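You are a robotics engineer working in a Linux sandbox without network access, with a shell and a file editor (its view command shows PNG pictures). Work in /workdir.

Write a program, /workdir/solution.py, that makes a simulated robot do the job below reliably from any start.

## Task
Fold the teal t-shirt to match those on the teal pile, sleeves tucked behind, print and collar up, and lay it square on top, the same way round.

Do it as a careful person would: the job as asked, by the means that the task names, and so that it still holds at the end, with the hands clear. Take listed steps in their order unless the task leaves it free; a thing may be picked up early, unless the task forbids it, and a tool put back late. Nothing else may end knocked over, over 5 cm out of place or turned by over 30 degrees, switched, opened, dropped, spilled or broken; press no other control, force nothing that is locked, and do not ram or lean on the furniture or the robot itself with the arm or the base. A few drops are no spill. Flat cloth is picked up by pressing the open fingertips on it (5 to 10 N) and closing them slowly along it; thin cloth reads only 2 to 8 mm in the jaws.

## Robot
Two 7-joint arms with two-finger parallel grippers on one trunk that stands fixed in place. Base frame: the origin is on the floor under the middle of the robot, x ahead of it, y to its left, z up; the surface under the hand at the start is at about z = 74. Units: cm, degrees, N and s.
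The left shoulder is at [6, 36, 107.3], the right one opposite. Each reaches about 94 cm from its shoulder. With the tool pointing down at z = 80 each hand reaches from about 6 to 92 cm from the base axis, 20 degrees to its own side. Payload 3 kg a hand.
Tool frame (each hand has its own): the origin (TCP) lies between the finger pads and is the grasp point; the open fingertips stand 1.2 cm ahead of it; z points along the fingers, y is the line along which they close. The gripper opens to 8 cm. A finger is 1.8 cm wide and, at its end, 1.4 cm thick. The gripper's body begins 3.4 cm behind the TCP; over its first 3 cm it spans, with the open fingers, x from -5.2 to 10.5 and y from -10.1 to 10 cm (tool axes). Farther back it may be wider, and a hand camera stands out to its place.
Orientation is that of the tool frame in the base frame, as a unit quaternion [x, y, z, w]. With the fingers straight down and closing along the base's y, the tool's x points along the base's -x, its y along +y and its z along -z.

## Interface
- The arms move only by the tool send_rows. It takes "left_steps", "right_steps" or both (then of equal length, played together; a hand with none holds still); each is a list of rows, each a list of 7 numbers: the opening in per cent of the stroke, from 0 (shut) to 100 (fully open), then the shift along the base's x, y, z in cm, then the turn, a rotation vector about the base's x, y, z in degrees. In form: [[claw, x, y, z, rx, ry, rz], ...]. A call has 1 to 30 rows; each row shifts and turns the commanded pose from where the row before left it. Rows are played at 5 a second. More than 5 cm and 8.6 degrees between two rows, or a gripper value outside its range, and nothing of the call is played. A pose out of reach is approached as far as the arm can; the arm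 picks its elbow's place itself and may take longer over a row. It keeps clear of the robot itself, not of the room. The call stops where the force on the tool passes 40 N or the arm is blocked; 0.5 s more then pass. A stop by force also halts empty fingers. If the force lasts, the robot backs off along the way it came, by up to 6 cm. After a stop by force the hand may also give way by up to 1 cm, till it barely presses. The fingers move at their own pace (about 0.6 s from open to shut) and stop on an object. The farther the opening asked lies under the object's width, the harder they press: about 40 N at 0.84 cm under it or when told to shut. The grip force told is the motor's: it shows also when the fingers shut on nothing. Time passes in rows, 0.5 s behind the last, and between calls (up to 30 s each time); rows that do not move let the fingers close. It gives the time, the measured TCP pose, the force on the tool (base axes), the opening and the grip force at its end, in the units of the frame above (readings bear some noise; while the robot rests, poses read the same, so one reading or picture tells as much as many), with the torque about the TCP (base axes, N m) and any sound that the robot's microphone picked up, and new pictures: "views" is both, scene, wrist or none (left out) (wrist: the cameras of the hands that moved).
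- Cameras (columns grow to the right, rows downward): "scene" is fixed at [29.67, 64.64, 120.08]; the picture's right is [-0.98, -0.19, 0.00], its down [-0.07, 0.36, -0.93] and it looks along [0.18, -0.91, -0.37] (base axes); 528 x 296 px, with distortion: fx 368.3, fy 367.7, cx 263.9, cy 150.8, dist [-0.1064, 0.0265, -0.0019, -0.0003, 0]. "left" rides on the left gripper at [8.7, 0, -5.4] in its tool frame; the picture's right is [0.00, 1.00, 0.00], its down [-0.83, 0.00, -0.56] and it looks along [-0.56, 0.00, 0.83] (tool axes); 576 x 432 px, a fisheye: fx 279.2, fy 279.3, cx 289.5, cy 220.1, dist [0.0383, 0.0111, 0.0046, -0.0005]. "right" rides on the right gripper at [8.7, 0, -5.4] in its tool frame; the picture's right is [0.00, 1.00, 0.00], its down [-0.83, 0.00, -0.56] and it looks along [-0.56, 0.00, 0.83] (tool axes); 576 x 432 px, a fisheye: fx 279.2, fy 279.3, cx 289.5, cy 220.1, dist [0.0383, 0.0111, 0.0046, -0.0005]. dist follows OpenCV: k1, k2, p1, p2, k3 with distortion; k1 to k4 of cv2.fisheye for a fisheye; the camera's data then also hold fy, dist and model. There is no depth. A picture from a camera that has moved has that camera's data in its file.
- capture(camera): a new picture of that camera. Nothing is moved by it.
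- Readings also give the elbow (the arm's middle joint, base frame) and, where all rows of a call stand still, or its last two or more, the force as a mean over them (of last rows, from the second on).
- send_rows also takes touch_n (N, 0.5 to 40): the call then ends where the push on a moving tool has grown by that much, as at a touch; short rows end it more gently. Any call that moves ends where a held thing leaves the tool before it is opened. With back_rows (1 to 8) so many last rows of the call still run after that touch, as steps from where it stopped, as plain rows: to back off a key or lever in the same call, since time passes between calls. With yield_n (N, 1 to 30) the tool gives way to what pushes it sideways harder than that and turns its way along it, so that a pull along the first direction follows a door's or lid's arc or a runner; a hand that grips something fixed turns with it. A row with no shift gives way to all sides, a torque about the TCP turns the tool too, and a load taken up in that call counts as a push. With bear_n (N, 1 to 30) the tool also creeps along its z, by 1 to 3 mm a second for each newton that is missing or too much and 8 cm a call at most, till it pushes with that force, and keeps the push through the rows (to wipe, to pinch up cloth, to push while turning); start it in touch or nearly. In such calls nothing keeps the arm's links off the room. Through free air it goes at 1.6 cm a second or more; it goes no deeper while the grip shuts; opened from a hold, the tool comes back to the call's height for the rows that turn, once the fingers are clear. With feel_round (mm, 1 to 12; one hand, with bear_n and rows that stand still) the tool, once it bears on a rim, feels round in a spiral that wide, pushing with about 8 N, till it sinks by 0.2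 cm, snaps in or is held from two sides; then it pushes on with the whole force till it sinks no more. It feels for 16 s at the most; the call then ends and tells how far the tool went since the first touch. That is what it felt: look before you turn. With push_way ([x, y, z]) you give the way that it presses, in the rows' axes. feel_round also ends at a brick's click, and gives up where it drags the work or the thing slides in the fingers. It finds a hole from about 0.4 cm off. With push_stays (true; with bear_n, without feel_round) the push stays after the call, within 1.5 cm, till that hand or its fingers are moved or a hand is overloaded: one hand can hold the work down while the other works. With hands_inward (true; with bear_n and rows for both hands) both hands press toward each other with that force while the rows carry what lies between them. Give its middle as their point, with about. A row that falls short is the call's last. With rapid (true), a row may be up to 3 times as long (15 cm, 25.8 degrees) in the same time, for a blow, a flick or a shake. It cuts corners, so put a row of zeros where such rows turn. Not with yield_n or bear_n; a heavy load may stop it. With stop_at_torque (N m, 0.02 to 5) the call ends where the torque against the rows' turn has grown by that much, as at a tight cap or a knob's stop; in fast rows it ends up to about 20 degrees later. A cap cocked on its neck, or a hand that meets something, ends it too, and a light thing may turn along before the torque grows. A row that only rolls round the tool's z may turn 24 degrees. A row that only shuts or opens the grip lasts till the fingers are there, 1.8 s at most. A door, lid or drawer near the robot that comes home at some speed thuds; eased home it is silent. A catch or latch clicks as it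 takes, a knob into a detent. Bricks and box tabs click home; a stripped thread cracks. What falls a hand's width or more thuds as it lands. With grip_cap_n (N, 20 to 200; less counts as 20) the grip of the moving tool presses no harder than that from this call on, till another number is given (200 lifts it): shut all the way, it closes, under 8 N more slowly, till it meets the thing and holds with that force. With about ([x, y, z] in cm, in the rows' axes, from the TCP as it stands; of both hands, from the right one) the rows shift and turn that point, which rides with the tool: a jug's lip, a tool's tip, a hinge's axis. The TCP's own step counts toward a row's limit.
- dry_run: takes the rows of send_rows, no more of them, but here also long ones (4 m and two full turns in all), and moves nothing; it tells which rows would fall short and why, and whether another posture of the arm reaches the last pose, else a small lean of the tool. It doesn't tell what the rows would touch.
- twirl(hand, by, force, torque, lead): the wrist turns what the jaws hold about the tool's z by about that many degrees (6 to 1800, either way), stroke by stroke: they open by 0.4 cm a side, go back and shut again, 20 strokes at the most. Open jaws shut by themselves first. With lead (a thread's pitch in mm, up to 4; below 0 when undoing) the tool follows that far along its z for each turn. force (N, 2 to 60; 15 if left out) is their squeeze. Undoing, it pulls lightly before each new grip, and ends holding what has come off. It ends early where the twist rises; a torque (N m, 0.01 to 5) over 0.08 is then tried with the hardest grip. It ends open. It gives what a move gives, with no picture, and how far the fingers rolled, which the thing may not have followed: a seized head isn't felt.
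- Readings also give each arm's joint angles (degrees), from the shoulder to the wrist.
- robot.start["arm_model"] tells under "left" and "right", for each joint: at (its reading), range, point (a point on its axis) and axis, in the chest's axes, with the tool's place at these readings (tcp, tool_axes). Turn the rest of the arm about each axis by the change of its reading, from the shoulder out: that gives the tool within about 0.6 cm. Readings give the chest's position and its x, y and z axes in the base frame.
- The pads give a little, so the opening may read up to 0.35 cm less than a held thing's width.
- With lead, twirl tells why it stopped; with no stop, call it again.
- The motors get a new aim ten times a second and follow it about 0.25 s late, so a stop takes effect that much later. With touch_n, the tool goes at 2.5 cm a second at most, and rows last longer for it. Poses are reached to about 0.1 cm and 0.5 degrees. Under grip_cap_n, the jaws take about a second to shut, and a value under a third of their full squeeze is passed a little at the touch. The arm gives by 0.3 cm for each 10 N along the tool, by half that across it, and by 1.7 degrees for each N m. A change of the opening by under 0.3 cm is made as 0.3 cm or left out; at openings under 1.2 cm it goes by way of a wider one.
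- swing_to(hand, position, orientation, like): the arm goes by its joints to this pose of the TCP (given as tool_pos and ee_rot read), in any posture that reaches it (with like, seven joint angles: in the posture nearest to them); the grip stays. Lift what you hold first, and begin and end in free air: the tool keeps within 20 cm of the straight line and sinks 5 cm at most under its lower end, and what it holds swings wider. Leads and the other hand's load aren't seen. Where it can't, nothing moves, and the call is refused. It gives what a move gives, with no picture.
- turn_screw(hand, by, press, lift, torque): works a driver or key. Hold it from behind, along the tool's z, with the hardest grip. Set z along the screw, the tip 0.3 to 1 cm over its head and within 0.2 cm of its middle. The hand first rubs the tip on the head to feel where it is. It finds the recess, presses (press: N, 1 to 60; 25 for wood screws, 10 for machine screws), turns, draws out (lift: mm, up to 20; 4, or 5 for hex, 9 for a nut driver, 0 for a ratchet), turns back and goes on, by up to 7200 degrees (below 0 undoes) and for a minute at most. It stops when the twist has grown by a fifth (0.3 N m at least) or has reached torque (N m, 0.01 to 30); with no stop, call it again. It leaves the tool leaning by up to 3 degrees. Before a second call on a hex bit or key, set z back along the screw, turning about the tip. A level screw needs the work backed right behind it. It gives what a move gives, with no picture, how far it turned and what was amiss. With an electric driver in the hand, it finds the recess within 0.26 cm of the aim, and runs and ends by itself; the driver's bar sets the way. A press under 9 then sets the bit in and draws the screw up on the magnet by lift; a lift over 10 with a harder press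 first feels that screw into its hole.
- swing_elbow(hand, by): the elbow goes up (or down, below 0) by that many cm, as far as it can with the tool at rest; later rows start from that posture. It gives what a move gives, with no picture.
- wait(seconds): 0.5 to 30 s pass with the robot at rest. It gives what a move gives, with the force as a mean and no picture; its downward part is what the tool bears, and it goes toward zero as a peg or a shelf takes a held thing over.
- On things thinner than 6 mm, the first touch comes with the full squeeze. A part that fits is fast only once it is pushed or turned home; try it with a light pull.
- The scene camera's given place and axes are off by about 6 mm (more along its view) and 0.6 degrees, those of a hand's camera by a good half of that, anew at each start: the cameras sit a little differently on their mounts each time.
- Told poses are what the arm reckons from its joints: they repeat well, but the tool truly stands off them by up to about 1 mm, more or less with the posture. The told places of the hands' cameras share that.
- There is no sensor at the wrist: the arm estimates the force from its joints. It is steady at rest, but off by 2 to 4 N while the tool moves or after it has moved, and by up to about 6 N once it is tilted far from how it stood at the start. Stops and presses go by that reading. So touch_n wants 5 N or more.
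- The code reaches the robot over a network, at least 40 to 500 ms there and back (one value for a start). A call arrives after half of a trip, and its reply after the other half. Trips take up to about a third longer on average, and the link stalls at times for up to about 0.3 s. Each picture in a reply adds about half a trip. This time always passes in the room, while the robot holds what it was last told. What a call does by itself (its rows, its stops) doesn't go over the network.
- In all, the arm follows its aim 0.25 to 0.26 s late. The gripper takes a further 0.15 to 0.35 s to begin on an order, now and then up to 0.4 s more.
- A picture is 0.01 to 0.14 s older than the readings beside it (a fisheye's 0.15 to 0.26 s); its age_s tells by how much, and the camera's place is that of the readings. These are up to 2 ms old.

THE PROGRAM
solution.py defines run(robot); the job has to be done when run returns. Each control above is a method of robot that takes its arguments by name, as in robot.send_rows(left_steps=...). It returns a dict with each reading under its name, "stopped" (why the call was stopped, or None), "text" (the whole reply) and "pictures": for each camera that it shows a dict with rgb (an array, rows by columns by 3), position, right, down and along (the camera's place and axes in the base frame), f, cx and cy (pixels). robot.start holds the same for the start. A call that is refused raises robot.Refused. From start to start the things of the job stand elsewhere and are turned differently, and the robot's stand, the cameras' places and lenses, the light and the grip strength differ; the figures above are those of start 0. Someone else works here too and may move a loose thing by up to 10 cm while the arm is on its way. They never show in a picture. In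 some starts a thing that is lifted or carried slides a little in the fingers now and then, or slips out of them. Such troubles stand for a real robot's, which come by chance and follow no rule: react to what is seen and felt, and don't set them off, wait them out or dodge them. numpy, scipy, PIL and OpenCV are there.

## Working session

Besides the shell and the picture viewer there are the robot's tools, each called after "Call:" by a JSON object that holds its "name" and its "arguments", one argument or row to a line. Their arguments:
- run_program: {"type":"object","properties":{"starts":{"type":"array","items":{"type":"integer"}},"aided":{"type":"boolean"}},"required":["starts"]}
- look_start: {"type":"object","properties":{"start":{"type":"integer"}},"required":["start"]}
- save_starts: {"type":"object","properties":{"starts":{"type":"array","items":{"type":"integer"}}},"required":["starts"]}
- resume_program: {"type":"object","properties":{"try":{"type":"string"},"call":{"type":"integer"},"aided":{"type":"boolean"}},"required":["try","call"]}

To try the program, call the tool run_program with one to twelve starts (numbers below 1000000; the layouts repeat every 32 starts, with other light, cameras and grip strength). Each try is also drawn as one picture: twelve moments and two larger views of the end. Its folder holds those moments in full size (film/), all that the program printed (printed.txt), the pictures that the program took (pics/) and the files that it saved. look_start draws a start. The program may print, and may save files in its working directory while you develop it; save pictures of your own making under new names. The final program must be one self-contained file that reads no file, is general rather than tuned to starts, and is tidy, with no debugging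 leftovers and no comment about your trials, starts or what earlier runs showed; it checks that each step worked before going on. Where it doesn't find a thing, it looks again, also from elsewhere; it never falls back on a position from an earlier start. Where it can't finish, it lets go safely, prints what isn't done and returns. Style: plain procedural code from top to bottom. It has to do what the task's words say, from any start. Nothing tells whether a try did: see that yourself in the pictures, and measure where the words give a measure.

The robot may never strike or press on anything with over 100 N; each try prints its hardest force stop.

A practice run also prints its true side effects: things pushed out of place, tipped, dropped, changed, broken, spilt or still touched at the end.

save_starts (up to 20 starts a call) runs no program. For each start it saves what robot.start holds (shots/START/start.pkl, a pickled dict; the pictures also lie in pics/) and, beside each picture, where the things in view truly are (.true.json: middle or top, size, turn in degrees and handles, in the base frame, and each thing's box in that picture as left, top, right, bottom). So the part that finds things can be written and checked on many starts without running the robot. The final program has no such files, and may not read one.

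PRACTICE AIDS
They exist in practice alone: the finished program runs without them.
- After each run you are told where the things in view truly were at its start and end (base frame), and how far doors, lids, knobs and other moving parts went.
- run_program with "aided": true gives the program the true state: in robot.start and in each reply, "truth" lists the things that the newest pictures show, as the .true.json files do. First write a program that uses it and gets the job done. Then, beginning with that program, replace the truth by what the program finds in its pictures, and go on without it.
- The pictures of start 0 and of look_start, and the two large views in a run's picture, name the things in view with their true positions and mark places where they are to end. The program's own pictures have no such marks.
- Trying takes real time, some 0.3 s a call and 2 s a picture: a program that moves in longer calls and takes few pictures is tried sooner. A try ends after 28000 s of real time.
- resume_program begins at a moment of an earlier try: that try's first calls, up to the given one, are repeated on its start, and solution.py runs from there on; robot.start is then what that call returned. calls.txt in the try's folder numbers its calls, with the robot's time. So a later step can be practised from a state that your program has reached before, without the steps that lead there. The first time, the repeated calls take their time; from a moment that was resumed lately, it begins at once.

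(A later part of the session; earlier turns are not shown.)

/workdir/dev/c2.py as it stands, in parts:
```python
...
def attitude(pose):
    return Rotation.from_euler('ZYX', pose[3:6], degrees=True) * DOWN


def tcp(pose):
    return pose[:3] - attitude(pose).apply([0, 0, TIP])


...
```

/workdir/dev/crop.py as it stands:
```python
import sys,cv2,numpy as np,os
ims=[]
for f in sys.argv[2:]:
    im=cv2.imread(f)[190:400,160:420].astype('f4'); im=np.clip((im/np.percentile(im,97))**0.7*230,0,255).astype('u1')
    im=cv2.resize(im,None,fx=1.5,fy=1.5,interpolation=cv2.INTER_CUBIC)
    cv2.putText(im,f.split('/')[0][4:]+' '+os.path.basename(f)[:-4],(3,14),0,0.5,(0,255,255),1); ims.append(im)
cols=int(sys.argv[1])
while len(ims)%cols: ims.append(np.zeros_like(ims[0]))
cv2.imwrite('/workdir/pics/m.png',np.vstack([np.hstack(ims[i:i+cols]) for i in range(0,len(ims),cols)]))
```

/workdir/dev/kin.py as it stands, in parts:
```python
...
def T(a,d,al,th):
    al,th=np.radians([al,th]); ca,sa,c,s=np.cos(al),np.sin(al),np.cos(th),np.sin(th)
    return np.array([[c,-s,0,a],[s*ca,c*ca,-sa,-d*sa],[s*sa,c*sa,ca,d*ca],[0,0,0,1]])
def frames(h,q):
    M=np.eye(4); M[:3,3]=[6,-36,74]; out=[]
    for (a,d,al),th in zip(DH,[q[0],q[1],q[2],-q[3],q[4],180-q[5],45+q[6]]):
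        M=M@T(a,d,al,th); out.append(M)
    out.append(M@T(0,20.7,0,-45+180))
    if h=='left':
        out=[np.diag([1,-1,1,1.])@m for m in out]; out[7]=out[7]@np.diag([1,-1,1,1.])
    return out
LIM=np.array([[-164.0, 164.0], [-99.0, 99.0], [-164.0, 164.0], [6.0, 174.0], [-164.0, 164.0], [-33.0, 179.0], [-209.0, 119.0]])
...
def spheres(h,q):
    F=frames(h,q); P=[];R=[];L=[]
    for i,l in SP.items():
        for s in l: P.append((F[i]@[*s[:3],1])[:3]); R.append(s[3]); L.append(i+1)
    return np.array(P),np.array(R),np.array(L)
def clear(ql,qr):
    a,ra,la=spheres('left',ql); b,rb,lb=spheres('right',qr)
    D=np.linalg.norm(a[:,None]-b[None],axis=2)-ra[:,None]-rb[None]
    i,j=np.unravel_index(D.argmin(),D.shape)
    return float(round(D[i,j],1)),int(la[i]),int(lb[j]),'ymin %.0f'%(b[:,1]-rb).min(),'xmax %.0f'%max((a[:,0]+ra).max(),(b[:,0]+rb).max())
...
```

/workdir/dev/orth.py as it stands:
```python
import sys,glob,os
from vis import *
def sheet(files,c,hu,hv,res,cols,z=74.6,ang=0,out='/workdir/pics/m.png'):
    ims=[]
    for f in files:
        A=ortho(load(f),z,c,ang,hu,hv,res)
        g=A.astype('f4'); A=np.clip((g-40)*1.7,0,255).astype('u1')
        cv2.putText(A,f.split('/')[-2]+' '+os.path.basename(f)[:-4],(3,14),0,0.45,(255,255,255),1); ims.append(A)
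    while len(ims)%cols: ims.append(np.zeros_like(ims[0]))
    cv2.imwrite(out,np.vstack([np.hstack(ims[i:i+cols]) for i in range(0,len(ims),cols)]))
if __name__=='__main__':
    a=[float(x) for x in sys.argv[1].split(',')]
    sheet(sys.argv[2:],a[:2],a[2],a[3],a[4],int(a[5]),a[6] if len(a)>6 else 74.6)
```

View /workdir/pics/m1.png

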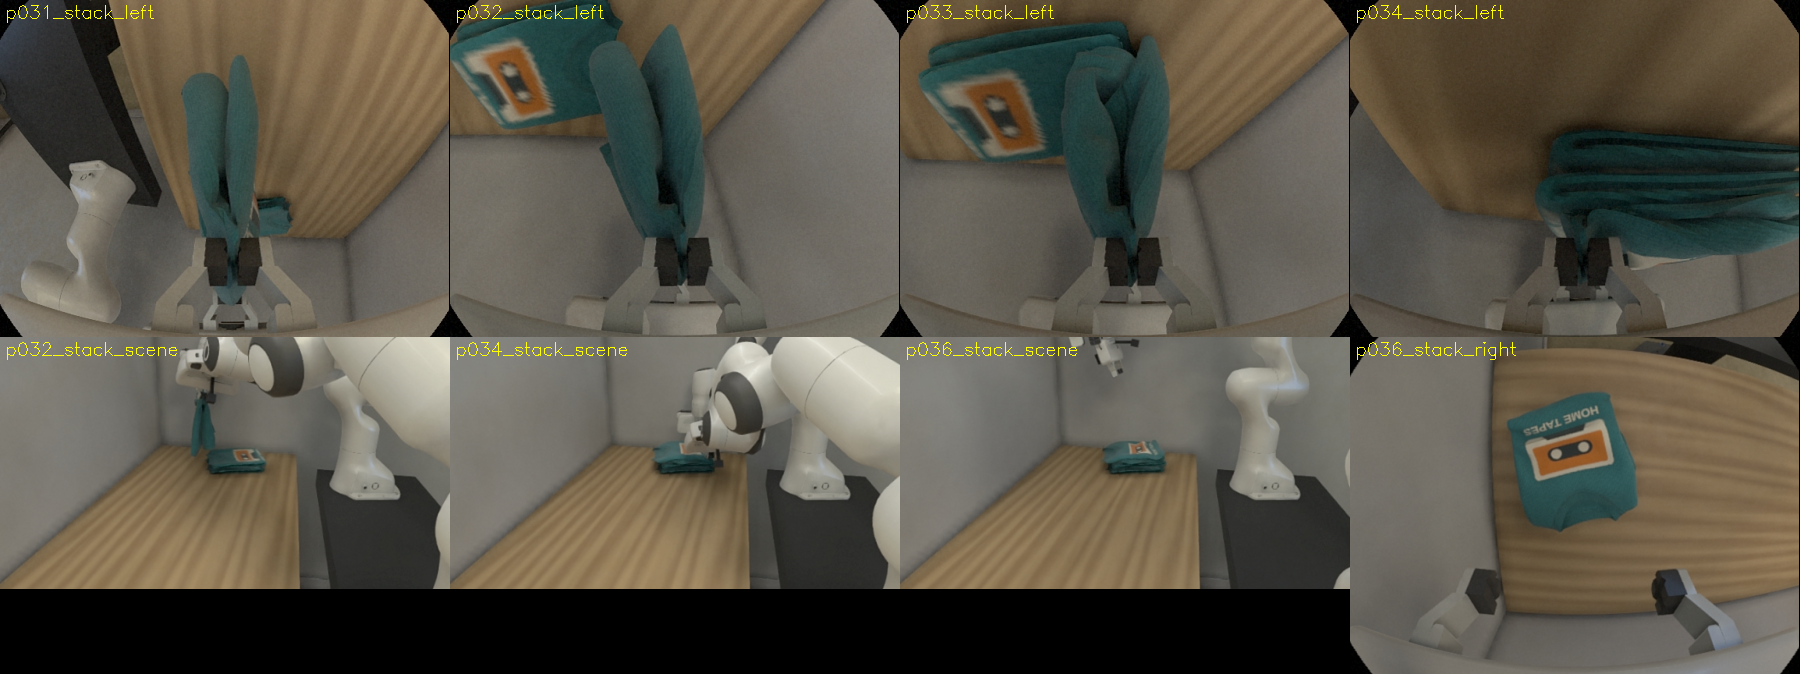

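View /workdir/pics/m.png

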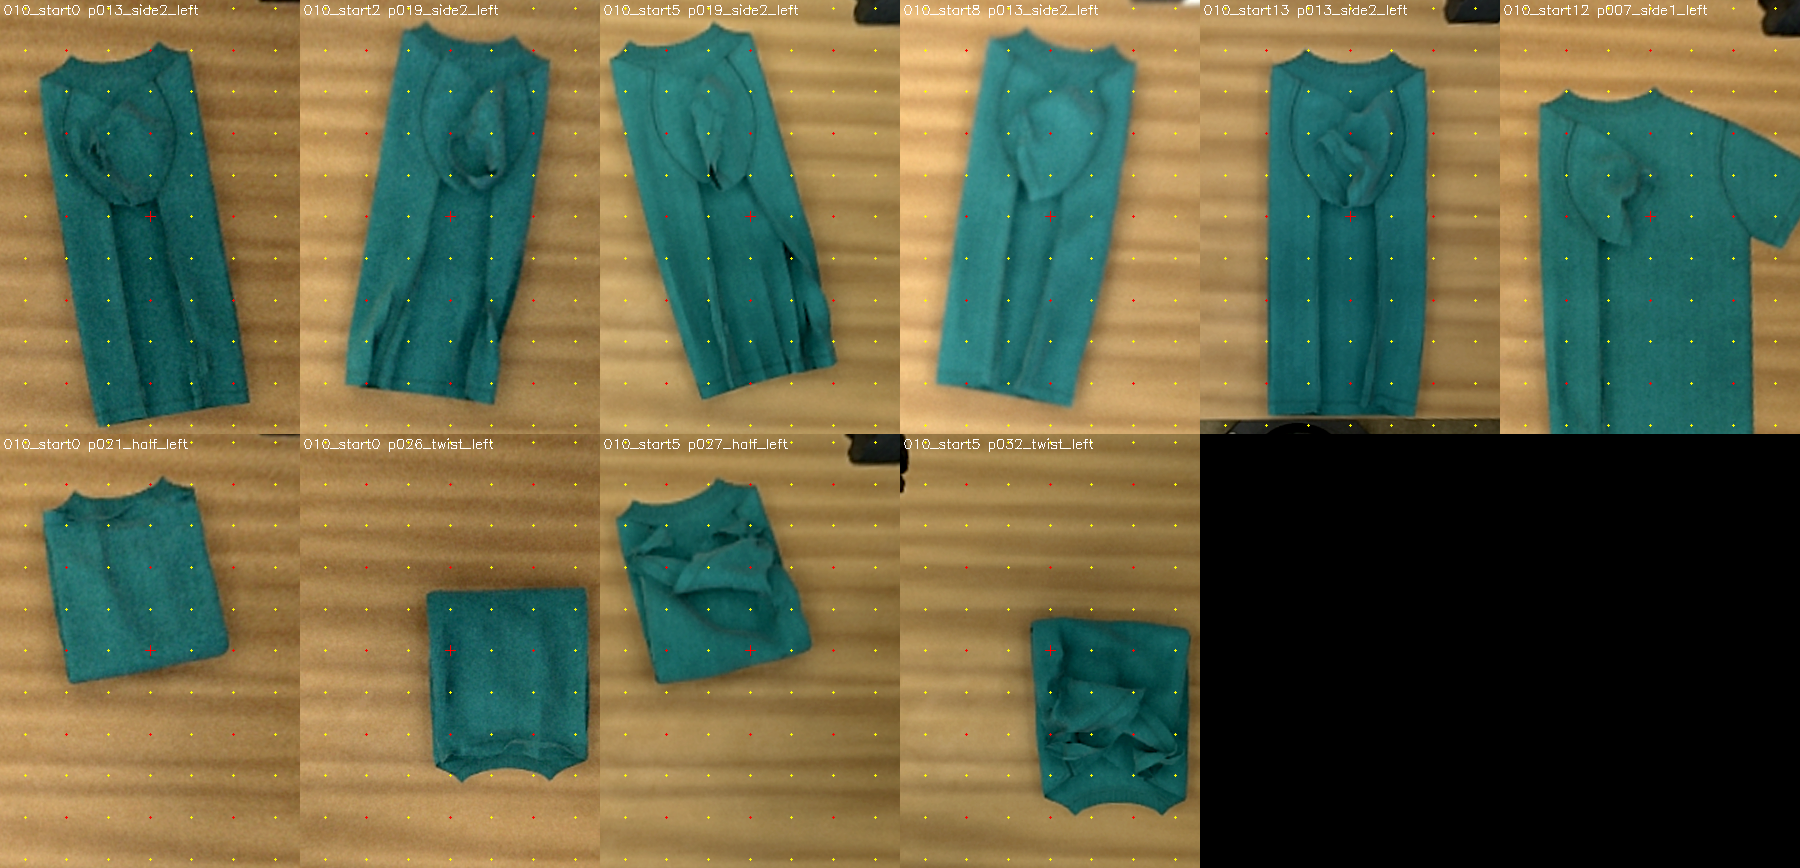

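```bash
cd /workdir/dev; cat > lg.py <<'E'
import sys,json
from kin import clear
L=[json.loads(l) for l in open('/workdir/runs/'+sys.argv[1]+'/log.jsonl')]
a,b=(int(sys.argv[2]),int(sys.argv[3])) if len(sys.argv)>2 else (0,999)
S={}
for d in L:
    S.update(d)
    if not a<=d['n']<=b: continue
    print(d['n'],d['tag'],d['call'][:5],*[f"| {[round(x,1) for x in d.get(h+'_tool_pos')[:2]]} {d[h+'_tool_pos'][2]} w{d.get(h+'_grip_width')} F{d.get(h+'_wrist_force',[0]*3)[2]} q{[round(x) for x in d.get(h+'_joint angles',[])]}".replace(', ',',') for h in ('left','right') if h+'_tool_pos' in d], *clear(S['left_joint angles'],S['right_joint angles'])[:4], (d.get('stopped') or '')[:90], *[x[:200] for x in d.get('text','').split('\n') if 'short' in x or 'leant' in x])
E
python3 lg.py 010_start12 8 17; echo; python3 lg.py 010_start8 14 16;echo;  python3 lg.py 010_start13 14 16;echo;  python3 lg.py 010_start2 20 24; echo; python3 lg.py 010_start5 33 41; echo; python3 lg.py 010_start0 14 20;  python3 lg.py 010_start0 27 36; cd ../runs;  python3 ../dev/crop.py 4 010_start12/p0{08,10,13,16}_side2_left.png
```

```text
8 side2 send_ | [27.3,-10.4] 79.54 w3.03 F2.5 q[47,26,16,132,-19,27,81] | [57.8,-18.3] 79.47 w3.03 F0.3 q[12,28,6,127,0,24,16] 9.4 6 5 ymin -49 
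9 side2 send_ | [27.8,-10.8] 76.18 w3.03 F3.1 q[49,31,14,129,-21,25,83] | [59.3,-18.9] 76.15 w3.03 F0.5 q[11,34,6,123,-1,22,14] 10.6 6 5 ymin -49 
10 side2 send_ | [27.7,-9.4] 75.48 w0.0 F5.5 q[49,31,13,132,-22,22,83] | [59.4,-17.5] 75.41 w0.34 F6.0 q[13,36,6,122,-1,21,16] 10.6 6 5 ymin -49 
11 side2 send_ | [27.7,-9.3] 77.82 w0.0 F-0.1 q[48,27,15,133,-20,25,81] | [59.4,-17.5] 75.42 w0.34 F5.0 q[13,36,6,122,-1,21,16] 10.0 6 5 ymin -49 
12 side2 send_ | [27.8,-9.7] 76.22 w3.5 F4.6 q[47,30,14,133,-20,19,81] | [59.4,-17.5] 75.41 w0.34 F6.3 q[13,36,6,122,-1,21,16] 10.3 6 5 ymin -49 
13 side2 send_ | [27.8,-8.1] 75.49 w0.0 F4.6 q[47,30,13,135,-21,17,81] | [59.4,-17.5] 75.41 w0.34 F6.4 q[13,36,6,122,-1,21,16] 11.0 6 5 ymin -49 
14 side2 send_ | [27.7,-8.1] 77.85 w0.0 F-0.4 q[46,26,15,137,-19,19,80] | [59.4,-17.5] 75.42 w0.34 F4.8 q[13,36,6,122,-1,21,16] 10.7 6 5 ymin -49 
15 side2 send_ | [27.7,-8.7] 76.24 w4.0 F2.9 q[48,29,13,135,-21,18,82] | [59.4,-17.5] 75.41 w0.34 F6.3 q[13,36,6,122,-1,21,16] 10.9 6 5 ymin -49 
16 side2 send_ | [27.7,-7.0] 75.48 w0.0 F5.3 q[48,29,12,138,-22,15,82] | [59.4,-17.5] 75.41 w0.34 F6.3 q[13,36,6,122,-1,21,16] 11.6 6 5 ymin -49 
17 side2 send_ | [27.6,-6.9] 77.72 w0.0 F1.5 q[46,25,14,139,-20,18,80] | [59.4,-17.5] 75.41 w0.34 F5.3 q[13,36,6,122,-1,21,16] 11.4 6 5 ymin -49 

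14 half send_ | [46.9,22.4] 99.16 w3.53 F0.1 q[27,-14,-13,148,18,46,-98] | [40.5,-13.7] 99.21 w3.47 F0.0 q[46,-22,-17,158,10,34,-59] 27.1 5 5 ymin -52 
15 half send_ | [34.1,13.8] 79.71 w3.53 F-0.6 q[158,-20,-126,167,16,-9,-85] | [31.4,-1.1] 79.76 w3.47 F-0.4 q[28,23,37,149,68,-14,-89] 1.2 5 5 ymin -49 
16 half send_ | [34.4,13.0] 78.71 w3.53 F-0.8 q[165,-23,-129,165,24,-12,-91] | [31.2,-2.3] 78.29 w3.47 F-0.4 q[17,30,45,151,61,-21,-86] 1.4 5 5 ymin -49  left hand out of reach, approached as far as the arm can: row 1 (row 1: joint 1 at its end (1 is at the shoulder); short by 0.6 cm and 0.0 degrees)

14 half send_ | [41.5,19.8] 99.16 w3.01 F0.8 q[36,-24,-17,158,12,41,-79] | [41.2,-16.8] 99.24 w2.99 F0.6 q[40,-23,-16,157,13,39,-74] 26.5 5 5 ymin -52 
15 half send_ | [30.3,9.5] 82.19 w3.01 F-0.3 q[164,-16,-112,168,40,-14,-81] | [30.1,-6.1] 79.7 w2.99 F1.0 q[73,16,-10,149,112,4,-136] 3.1 5 5 ymin -44  left hand out of reach, approached as far as the arm can: row 8 (row 8: the arm would meet the other arm; short by 2.5 cm and 0.0 degrees)

20 half send_ | [47.0,20.8] 99.2 w2.97 F-0.6 q[28,-13,-12,147,19,45,-97] | [40.6,-15.3] 99.15 w3.0 F1.2 q[46,-24,-19,158,8,34,-59] 27.1 5 5 ymin -53 
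21 half send_ | [35.4,12.1] 79.78 w2.97 F-1.7 q[-18,19,51,161,16,1,-84] | [32.7,-3.0] 79.7 w3.0 F0.7 q[65,18,-5,147,86,6,-104] 0.2 5 5 ymin -45 
22 half send_ | [34.8,12.2] 76.45 w2.97 F-0.3 q[-8,26,41,161,14,-6,-86] | [32.9,-3.2] 76.52 w3.0 F0.3 q[64,24,-4,142,100,7,-119] 1.0 5 5 ymin -45 
23 half send_ | [36.1,11.8] 75.76 w0.2 F5.9 q[-6,28,38,158,14,-6,-86] | [34.3,-3.1] 75.72 w0.62 F8.4 q[62,26,-5,140,99,8,-119] 0.6 5 5 ymin -45 
24 half send_ | [36.1,11.8] 75.81 w0.2 F1.4 q[-6,28,38,158,14,-5,-86] | [34.2,-3.1] 75.8 w0.59 F1.0 q[62,26,-5,140,99,8,-119] 0.6 5 5 ymin -45 stopped in row 1 (left hand): the arm was blocked (arm near the other arm); the commanded 

33 stack send_ | [49.8,11.1] 99.16 w3.47 F1.6 q[-7,-5,33,139,29,40,-84] | [50.8,-23.7] 99.18 w3.47 F0.2 q[43,-10,-32,143,18,45,87] 22.6 5 5 ymin -50 
34 stack send_ | [53.8,1.5] 80.43 w3.47 F0.6 q[7,34,26,125,6,16,-66] | [54.0,-13.7] 80.4 w3.47 F-0.6 q[45,26,-20,130,58,30,63] 5.0 8 8 ymin -47 
35 stack send_ | [53.8,3.0] 76.99 w3.47 F1.5 q[7,38,25,125,5,11,-67] | [54.7,-13.6] 76.97 w3.47 F0.5 q[43,32,-17,126,63,28,59] 6.5 8 8 ymin -47 
36 stack send_ | [52.2,2.6] 75.99 w0.2 F5.8 q[8,38,24,127,5,8,-66] | [53.2,-13.2] 76.26 w0.75 F6.6 q[43,32,-16,128,65,26,58] 5.8 8 8 ymin -47 
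37 stack send_ | [38.6,2.2] 102.6 w0.2 F-0.5 q[3,-20,40,145,38,44,-72] | [39.5,-13.6] 102.71 w0.65 F0.1 q[48,-28,-19,155,10,43,112] 5.7 8 8 ymin -54 
38 stack send_ | [52.4,-26.9] 102.78 w0.2 F-0.5 q[28,34,30,93,-18,25,-26] | [51.7,-42.1] 102.83 w0.65 F-1.2 q[23,-21,-32,149,-16,35,96] 4.0 8 8 ymin -53 
39 stack send_ | [47.0,-26.7] 94.53 w0.2 F0.5 q[30,37,28,102,-20,15,-23] | [46.3,-41.9] 94.67 w0.65 F-0.7 q[22,-18,-34,160,-20,25,98] 4.0 8 8 ymin -53 
40 stack send_ | [32.2,-26.0] 80.92 w0.2 F1.6 q[37,44,27,115,-20,0,-20] | [31.8,-41.2] 81.08 w0.68 F1.5 q[22,-4,-37,173,-13,20,91] 4.2 8 8 ymin -50 
41 stack send_ | [28.2,-25.9] 81.08 w3.03 F-0.5 q[42,42,24,119,-19,-3,-16] | [27.6,-41.1] 81.03 w2.96 F0.6 q[-75,-44,94,174,75,48,35] 3.2 6 5 ymin -46 stopped in row 8 (left hand): the arm was blocked (arm near the other arm); the commanded  right hand out of reach, approached as far as the arm can: row 8 (row 8: the arm would meet the other arm; short by 0.4 cm and 0.0 degrees)

14 half send_ | [38.2,18.4] 99.15 w3.51 F1.8 q[43,-32,-20,164,4,37,-58] | [44.6,-17.6] 99.1 w3.53 F-1.2 q[36,-16,-16,149,17,44,-91] 27.9 5 5 ymin -49 
15 half send_ | [29.2,6.3] 79.76 w3.51 F0.0 q[6,25,54,161,54,-23,-79] | [31.9,-9.4] 79.74 w3.53 F-0.2 q[62,13,-7,154,98,10,-141] 4.4 5 5 ymin -45 
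16 half send_ | [29.1,6.5] 76.43 w3.51 F1.6 q[8,36,50,159,48,-31,-78] | [31.7,-10.1] 76.4 w3.53 F0.6 q[62,20,-8,150,113,11,-157] 5.3 5 5 ymin -45 
17 half send_ | [30.8,6.6] 75.74 w0.47 F5.5 q[8,36,47,157,46,-30,-80] | [33.3,-9.6] 75.62 w0.28 F2.3 q[61,22,-9,147,110,12,-154] 4.7 5 5 ymin -45 
18 half send_ | [30.5,6.5] 76.53 w0.47 F-0.6 q[8,34,48,158,47,-28,-79] | [33.1,-9.6] 76.46 w0.28 F-0.6 q[61,20,-8,148,108,11,-152] 4.8 5 5 ymin -45 
19 half send_ | [65.5,12.7] 77.78 w0.46 F2.0 q[2,41,18,111,6,22,-71] | [68.2,-3.4] 77.74 w0.28 F1.3 q[39,51,-16,89,41,44,-102] 4.1 5 5 ymin -48 
20 half send_ | [66.8,12.9] 80.71 w2.46 F-0.1 q[1,39,19,110,6,26,-70] | [69.4,-3.2] 80.77 w2.48 F-1.0 q[38,49,-16,87,39,47,-100] 4.4 5 5 ymin -48 
27 stack send_ | [53.8,11.5] 99.22 w4.0 F1.6 q[-23,2,47,132,23,41,-82] | [54.3,-23.2] 99.04 w3.95 F-0.4 q[110,14,-101,134,41,54,71] 21.2 5 5 ymin -44 
28 stack send_ | [59.0,2.1] 80.27 w4.0 F0.9 q[-3,43,34,111,-6,31,-62] | [59.3,-13.7] 80.36 w3.95 F-1.1 q[63,43,-46,114,66,56,63] 5.6 8 8 ymin -45 
29 stack send_ | [59.3,2.2] 77.08 w4.0 F2.0 q[-2,47,32,109,-7,29,-63] | [59.1,-13.9] 77.01 w3.95 F1.4 q[60,47,-43,113,69,54,61] 5.9 8 8 ymin -45 
30 stack send_ | [57.3,1.8] 76.23 w0.75 F6.0 q[-1,46,32,112,-8,26,-62] | [57.1,-13.6] 76.15 w0.68 F6.1 q[61,45,-42,117,71,51,59] 5.3 8 8 ymin -45 
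31 stack send_ | [44.0,1.7] 102.3 w0.48 F2.6 q[-19,-8,55,133,33,52,-75] | [43.8,-13.8] 102.21 w0.67 F0.1 q[70,-22,-45,145,5,49,112] 5.4 8 8 ymin -55 
32 stack send_ | [56.6,-35.8] 102.47 w0.46 F0.9 q[45,55,20,54,-32,42,1] | [61.4,-50.5] 102.62 w0.66 F-0.5 q[83,-12,-98,127,-6,39,60] 4.2 8 8 ymin -57 
33 stack send_ | [51.6,-37.3] 94.29 w0.46 F-0.5 q[46,57,19,63,-33,33,7] | [56.5,-52.2] 94.45 w0.66 F1.0 q[88,-14,-108,137,-13,30,61] 4.5 8 8 ymin -59 
34 stack send_ | [37.4,-42.0] 80.94 w0.45 F3.1 q[53,67,22,66,-34,22,13] | [42.3,-56.8] 81.1 w0.67 F4.6 q[100,-18,-137,150,-37,21,84] 4.9 8 8 ymin -62 
35 stack send_ | [36.2,-42.4] 83.77 w2.95 F-1.3 q[53,63,22,69,-34,23,15] | [41.1,-57.2] 83.92 w2.97 F-1.5 q[89,-11,-125,153,-24,22,74] 4.9 8 8 ymin -62 
36 stack send_ | [46.3,12.0] 120.23 w7.96 F2.1 q[6,-9,20,107,9,95,25] | [54.4,-47.0] 109.16 w8.0 F-2.5 q[109,-8,-117,108,-10,91,-6] 35.0 8 5 ymin -57 
```

View /workdir/pics/m.png

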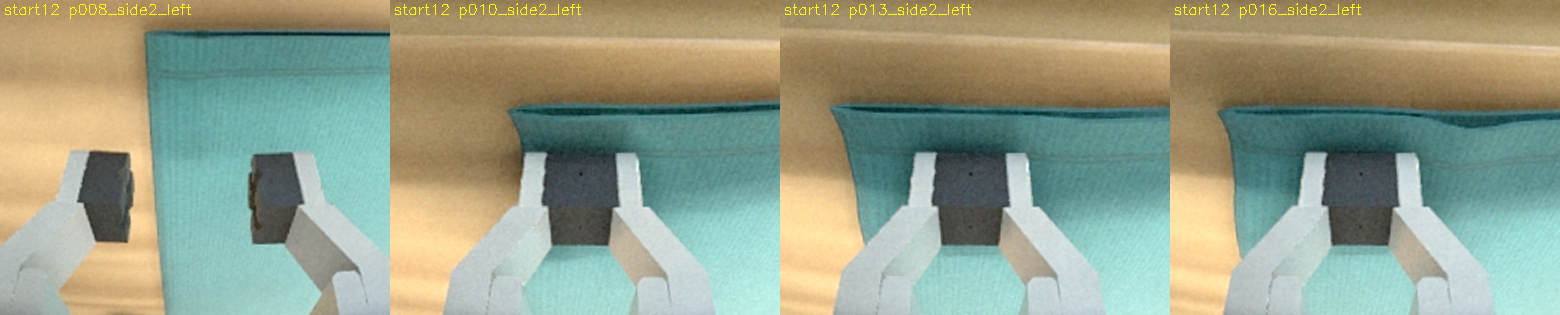

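```bash
cd /workdir/dev; cat > t_k2.py <<'E'
from kin import *
from c2 import attitude,tcp
import sys
def ik6(h,p,R,q):
    q=q.copy(); idx=[0,1,3,4,5,6]
    for it in range(40):
        F=frames(h,q); T=F[7]
        e=np.r_[p-T[:3,3],20*(R*Rot.from_matrix(T[:3,:3]).inv()).as_rotvec()]
        if np.linalg.norm(e)<0.02: return q
        sg=np.array([1,1,1,-1,1,-1,1])*(-1 if h=='left' else 1)
        J=np.array([np.r_[np.cross(F[i][:3,2],T[:3,3]-F[i][:3,3]),20*F[i][:3,2]]*sg[i] for i in idx]).T*np.pi/180
        dq=J.T@np.linalg.solve(J@J.T+1e-5*np.eye(6),e)
        q[idx]+=dq*min(1,20/abs(dq).max())
    return None
def family(h,P):
    out=[]; p,R=tcp(P),attitude(P)
    sg=1 if h=='right' else -1
    for q3 in range(-60,91,15):
        for q5 in (0,70,130,-70):
            az=np.degrees(np.arctan2(sg*(p[1]+36*sg),p[0]-6))
            q=ik6(h,p,R,np.array([az-q3*.8,25,q3,145,q5,15,az-sg*P[3]-q5*.7]))
            if q is not None and (q>LIM[:,0]+3).all() and (q<LIM[:,1]-2).all() and q[1]>0 and not any(abs(q-o).max()<1 for o in out): out.append(q)
    return out
def best(name,c,ang,z,L,R_,hv=7.6):
    a=np.radians(ang); v=np.array([-np.sin(a),np.cos(a),0]); c=np.array([*c,z])
    A=family('left',np.r_[c+v*hv,ang+L[0],L[1:],0]); B=family('right',np.r_[c-v*hv,ang+R_[0],R_[1:],0])
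    if not A or not B: print(name,'none',len(A),len(B)); return
    SA=[spheres('left',q) for q in A]; SB=[spheres('right',q) for q in B]
    def cl(a,b):
        D=np.linalg.norm(a[0][:,None]-b[0][None],axis=2)-a[1][:,None]-b[1][None]
        D[np.ix_(a[2]==8,b[2]==8)]=99
        return D.min()
    M=np.array([[cl(a,b) if (b[0][:,1]-b[1]).min()>-52 else -9 for b in SB] for a in SA]); i,j=np.unravel_index(M.argmax(),M.shape)
    print(name,c[:2],ang,'best %.1f med %.1f'%(M.max(),np.median(M[M>-9])),A[i].round().astype(int),B[j].round().astype(int))
if __name__=='__main__':
  for nm,L,R_ in (('out16',(-90,-16,5),(90,-16,-5)),('out20',(-90,-20,5),(90,-20,-5)),('L18R+28',(-90,-18,5),(-90,28,5)),('in30',(90,30,-5),(-90,30,5))):
    for c,ang in (((27,5),0),((33,5),-12),((38,15),-17),((30,-1),10)):
        best(nm,c,ang,74.5,L,R_)
E
time python3 t_k2.py
```

```text
out16 [27.  5.] 0 best 14.4 med 6.6 [ -24   34   45  155 -136   13   60] [ 64  27 -15 159 -32 -25  -7]
out16 [33.  5.] -12 best 14.4 med 7.4 [ 20  27   0 157 -54 -19 -28] [ -10   39   45  143 -114   18   60]
out16 [38. 15.] -17 best 14.4 med 8.5 [  15   32  -15  141 -104  -26    2] [  1  47  45 128 -96  24  51]
out16 [30. -1.] 10 best 14.4 med 6.9 [ 61  27 -15 163 -24 -28  -8] [ -24   40   45  148 -114   13   26]
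out20 [27.  5.] 0 best 16.4 med 9.6 [ -24   35   45  153 -149   11   73] [ 25  32  30 161  12 -29 -53]
out20 [33.  5.] -12 best 16.4 med 10.5 [ -37   44   45  148 -110   10    8] [ 24  32  30 157  21 -27 -51]
out20 [38. 15.] -17 best 16.4 med 11.4 [  13   34  -15  140 -103  -30   -1] [ 47  35  15 137  35 -14 -50]
out20 [30. -1.] 10 best 16.4 med 7.2 [ -14   36   45  148 -136   16   78] [ 16  28  15 162 -26 -23 -45]
L18R+28 [27.  5.] 0 best 8.7 med 3.5 [ -24   35   45  154 -142   12   65] [ 94  25 -30 148 138  25  25]
L18R+28 [33.  5.] -12 best 8.7 med 4.8 [ -4  29  30 163 -11 -16 -69] [ 91  28 -30 144 141  22  31]
L18R+28 [38. 15.] -17 best 8.7 med 4.7 [-75  65  60 151 -94  36 -39] [ 94  39 -30 126 128  16  57]
L18R+28 [30. -1.] 10 best 8.7 med 8.7 [   7   29   30  144 -144    7   97] [-16  41  45 164   3 -26  98]
in30 [27.  5.] 0 best 11.5 med 10.2 [ 63  16 -15 160 139  30   3] [ 59  22   0 146 147  20   4]
in30 [33.  5.] -12 best 11.5 med 9.4 [  5  23  30 149 110  16   2] [ 54  24   0 141 155  17   4]
in30 [38. 15.] -17 best 11.5 med 9.3 [ 32  21 -15 150  86  35  10] [128  65 -60 133 130  43  82]
in30 [30. -1.] 10 best 11.5 med 10.2 [ 71  21 -15 151 151  24   9] [-18  43  45 164  -1 -27  98]
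real	0m7.835s
user	0m7.583s
sys	0m0.083s
```

```bash
cd /workdir/dev; python3 orth.py 47.7,-47.4,16,16,0.06,3,77.5 ../runs/010_start0/p026_twist_right.png; cp ../pics/m.png ../pics/a.png; python3 orth.py 47.7,-47.4,16,16,0.06,1,79.3 ../runs/010_start0/p036_stack_right.png; python3 - <<'E'
import cv2,numpy as np,glob
a=cv2.imread('/workdir/pics/a.png'); b=cv2.imread('/workdir/pics/m.png'); a=a[:,:b.shape[1]]
f=cv2.imread('/workdir/runs/010_start0/film.png'); print(f.shape, sorted(glob.glob('/workdir/runs/010_start0/film/*'))[-4:])
s=cv2.imread('/workdir/runs/010_start0/p036_stack_scene.png')[110:180,225:330]; s=cv2.resize(s,None,fx=7,fy=b.shape[0]/70,interpolation=cv2.INTER_CUBIC); s=(255*(s/255.)**0.6).astype('u1')
cv2.imwrite('/workdir/pics/m.png',np.hstack([a,b,s[:b.shape[0]]]))
E
```

```text
(1000, 1280, 3) ['/workdir/runs/010_start0/film/08_113s.png', '/workdir/runs/010_start0/film/09_120s.png', '/workdir/runs/010_start0/film/10_127s.png', '/workdir/runs/010_start0/film/11_133s.png']
```

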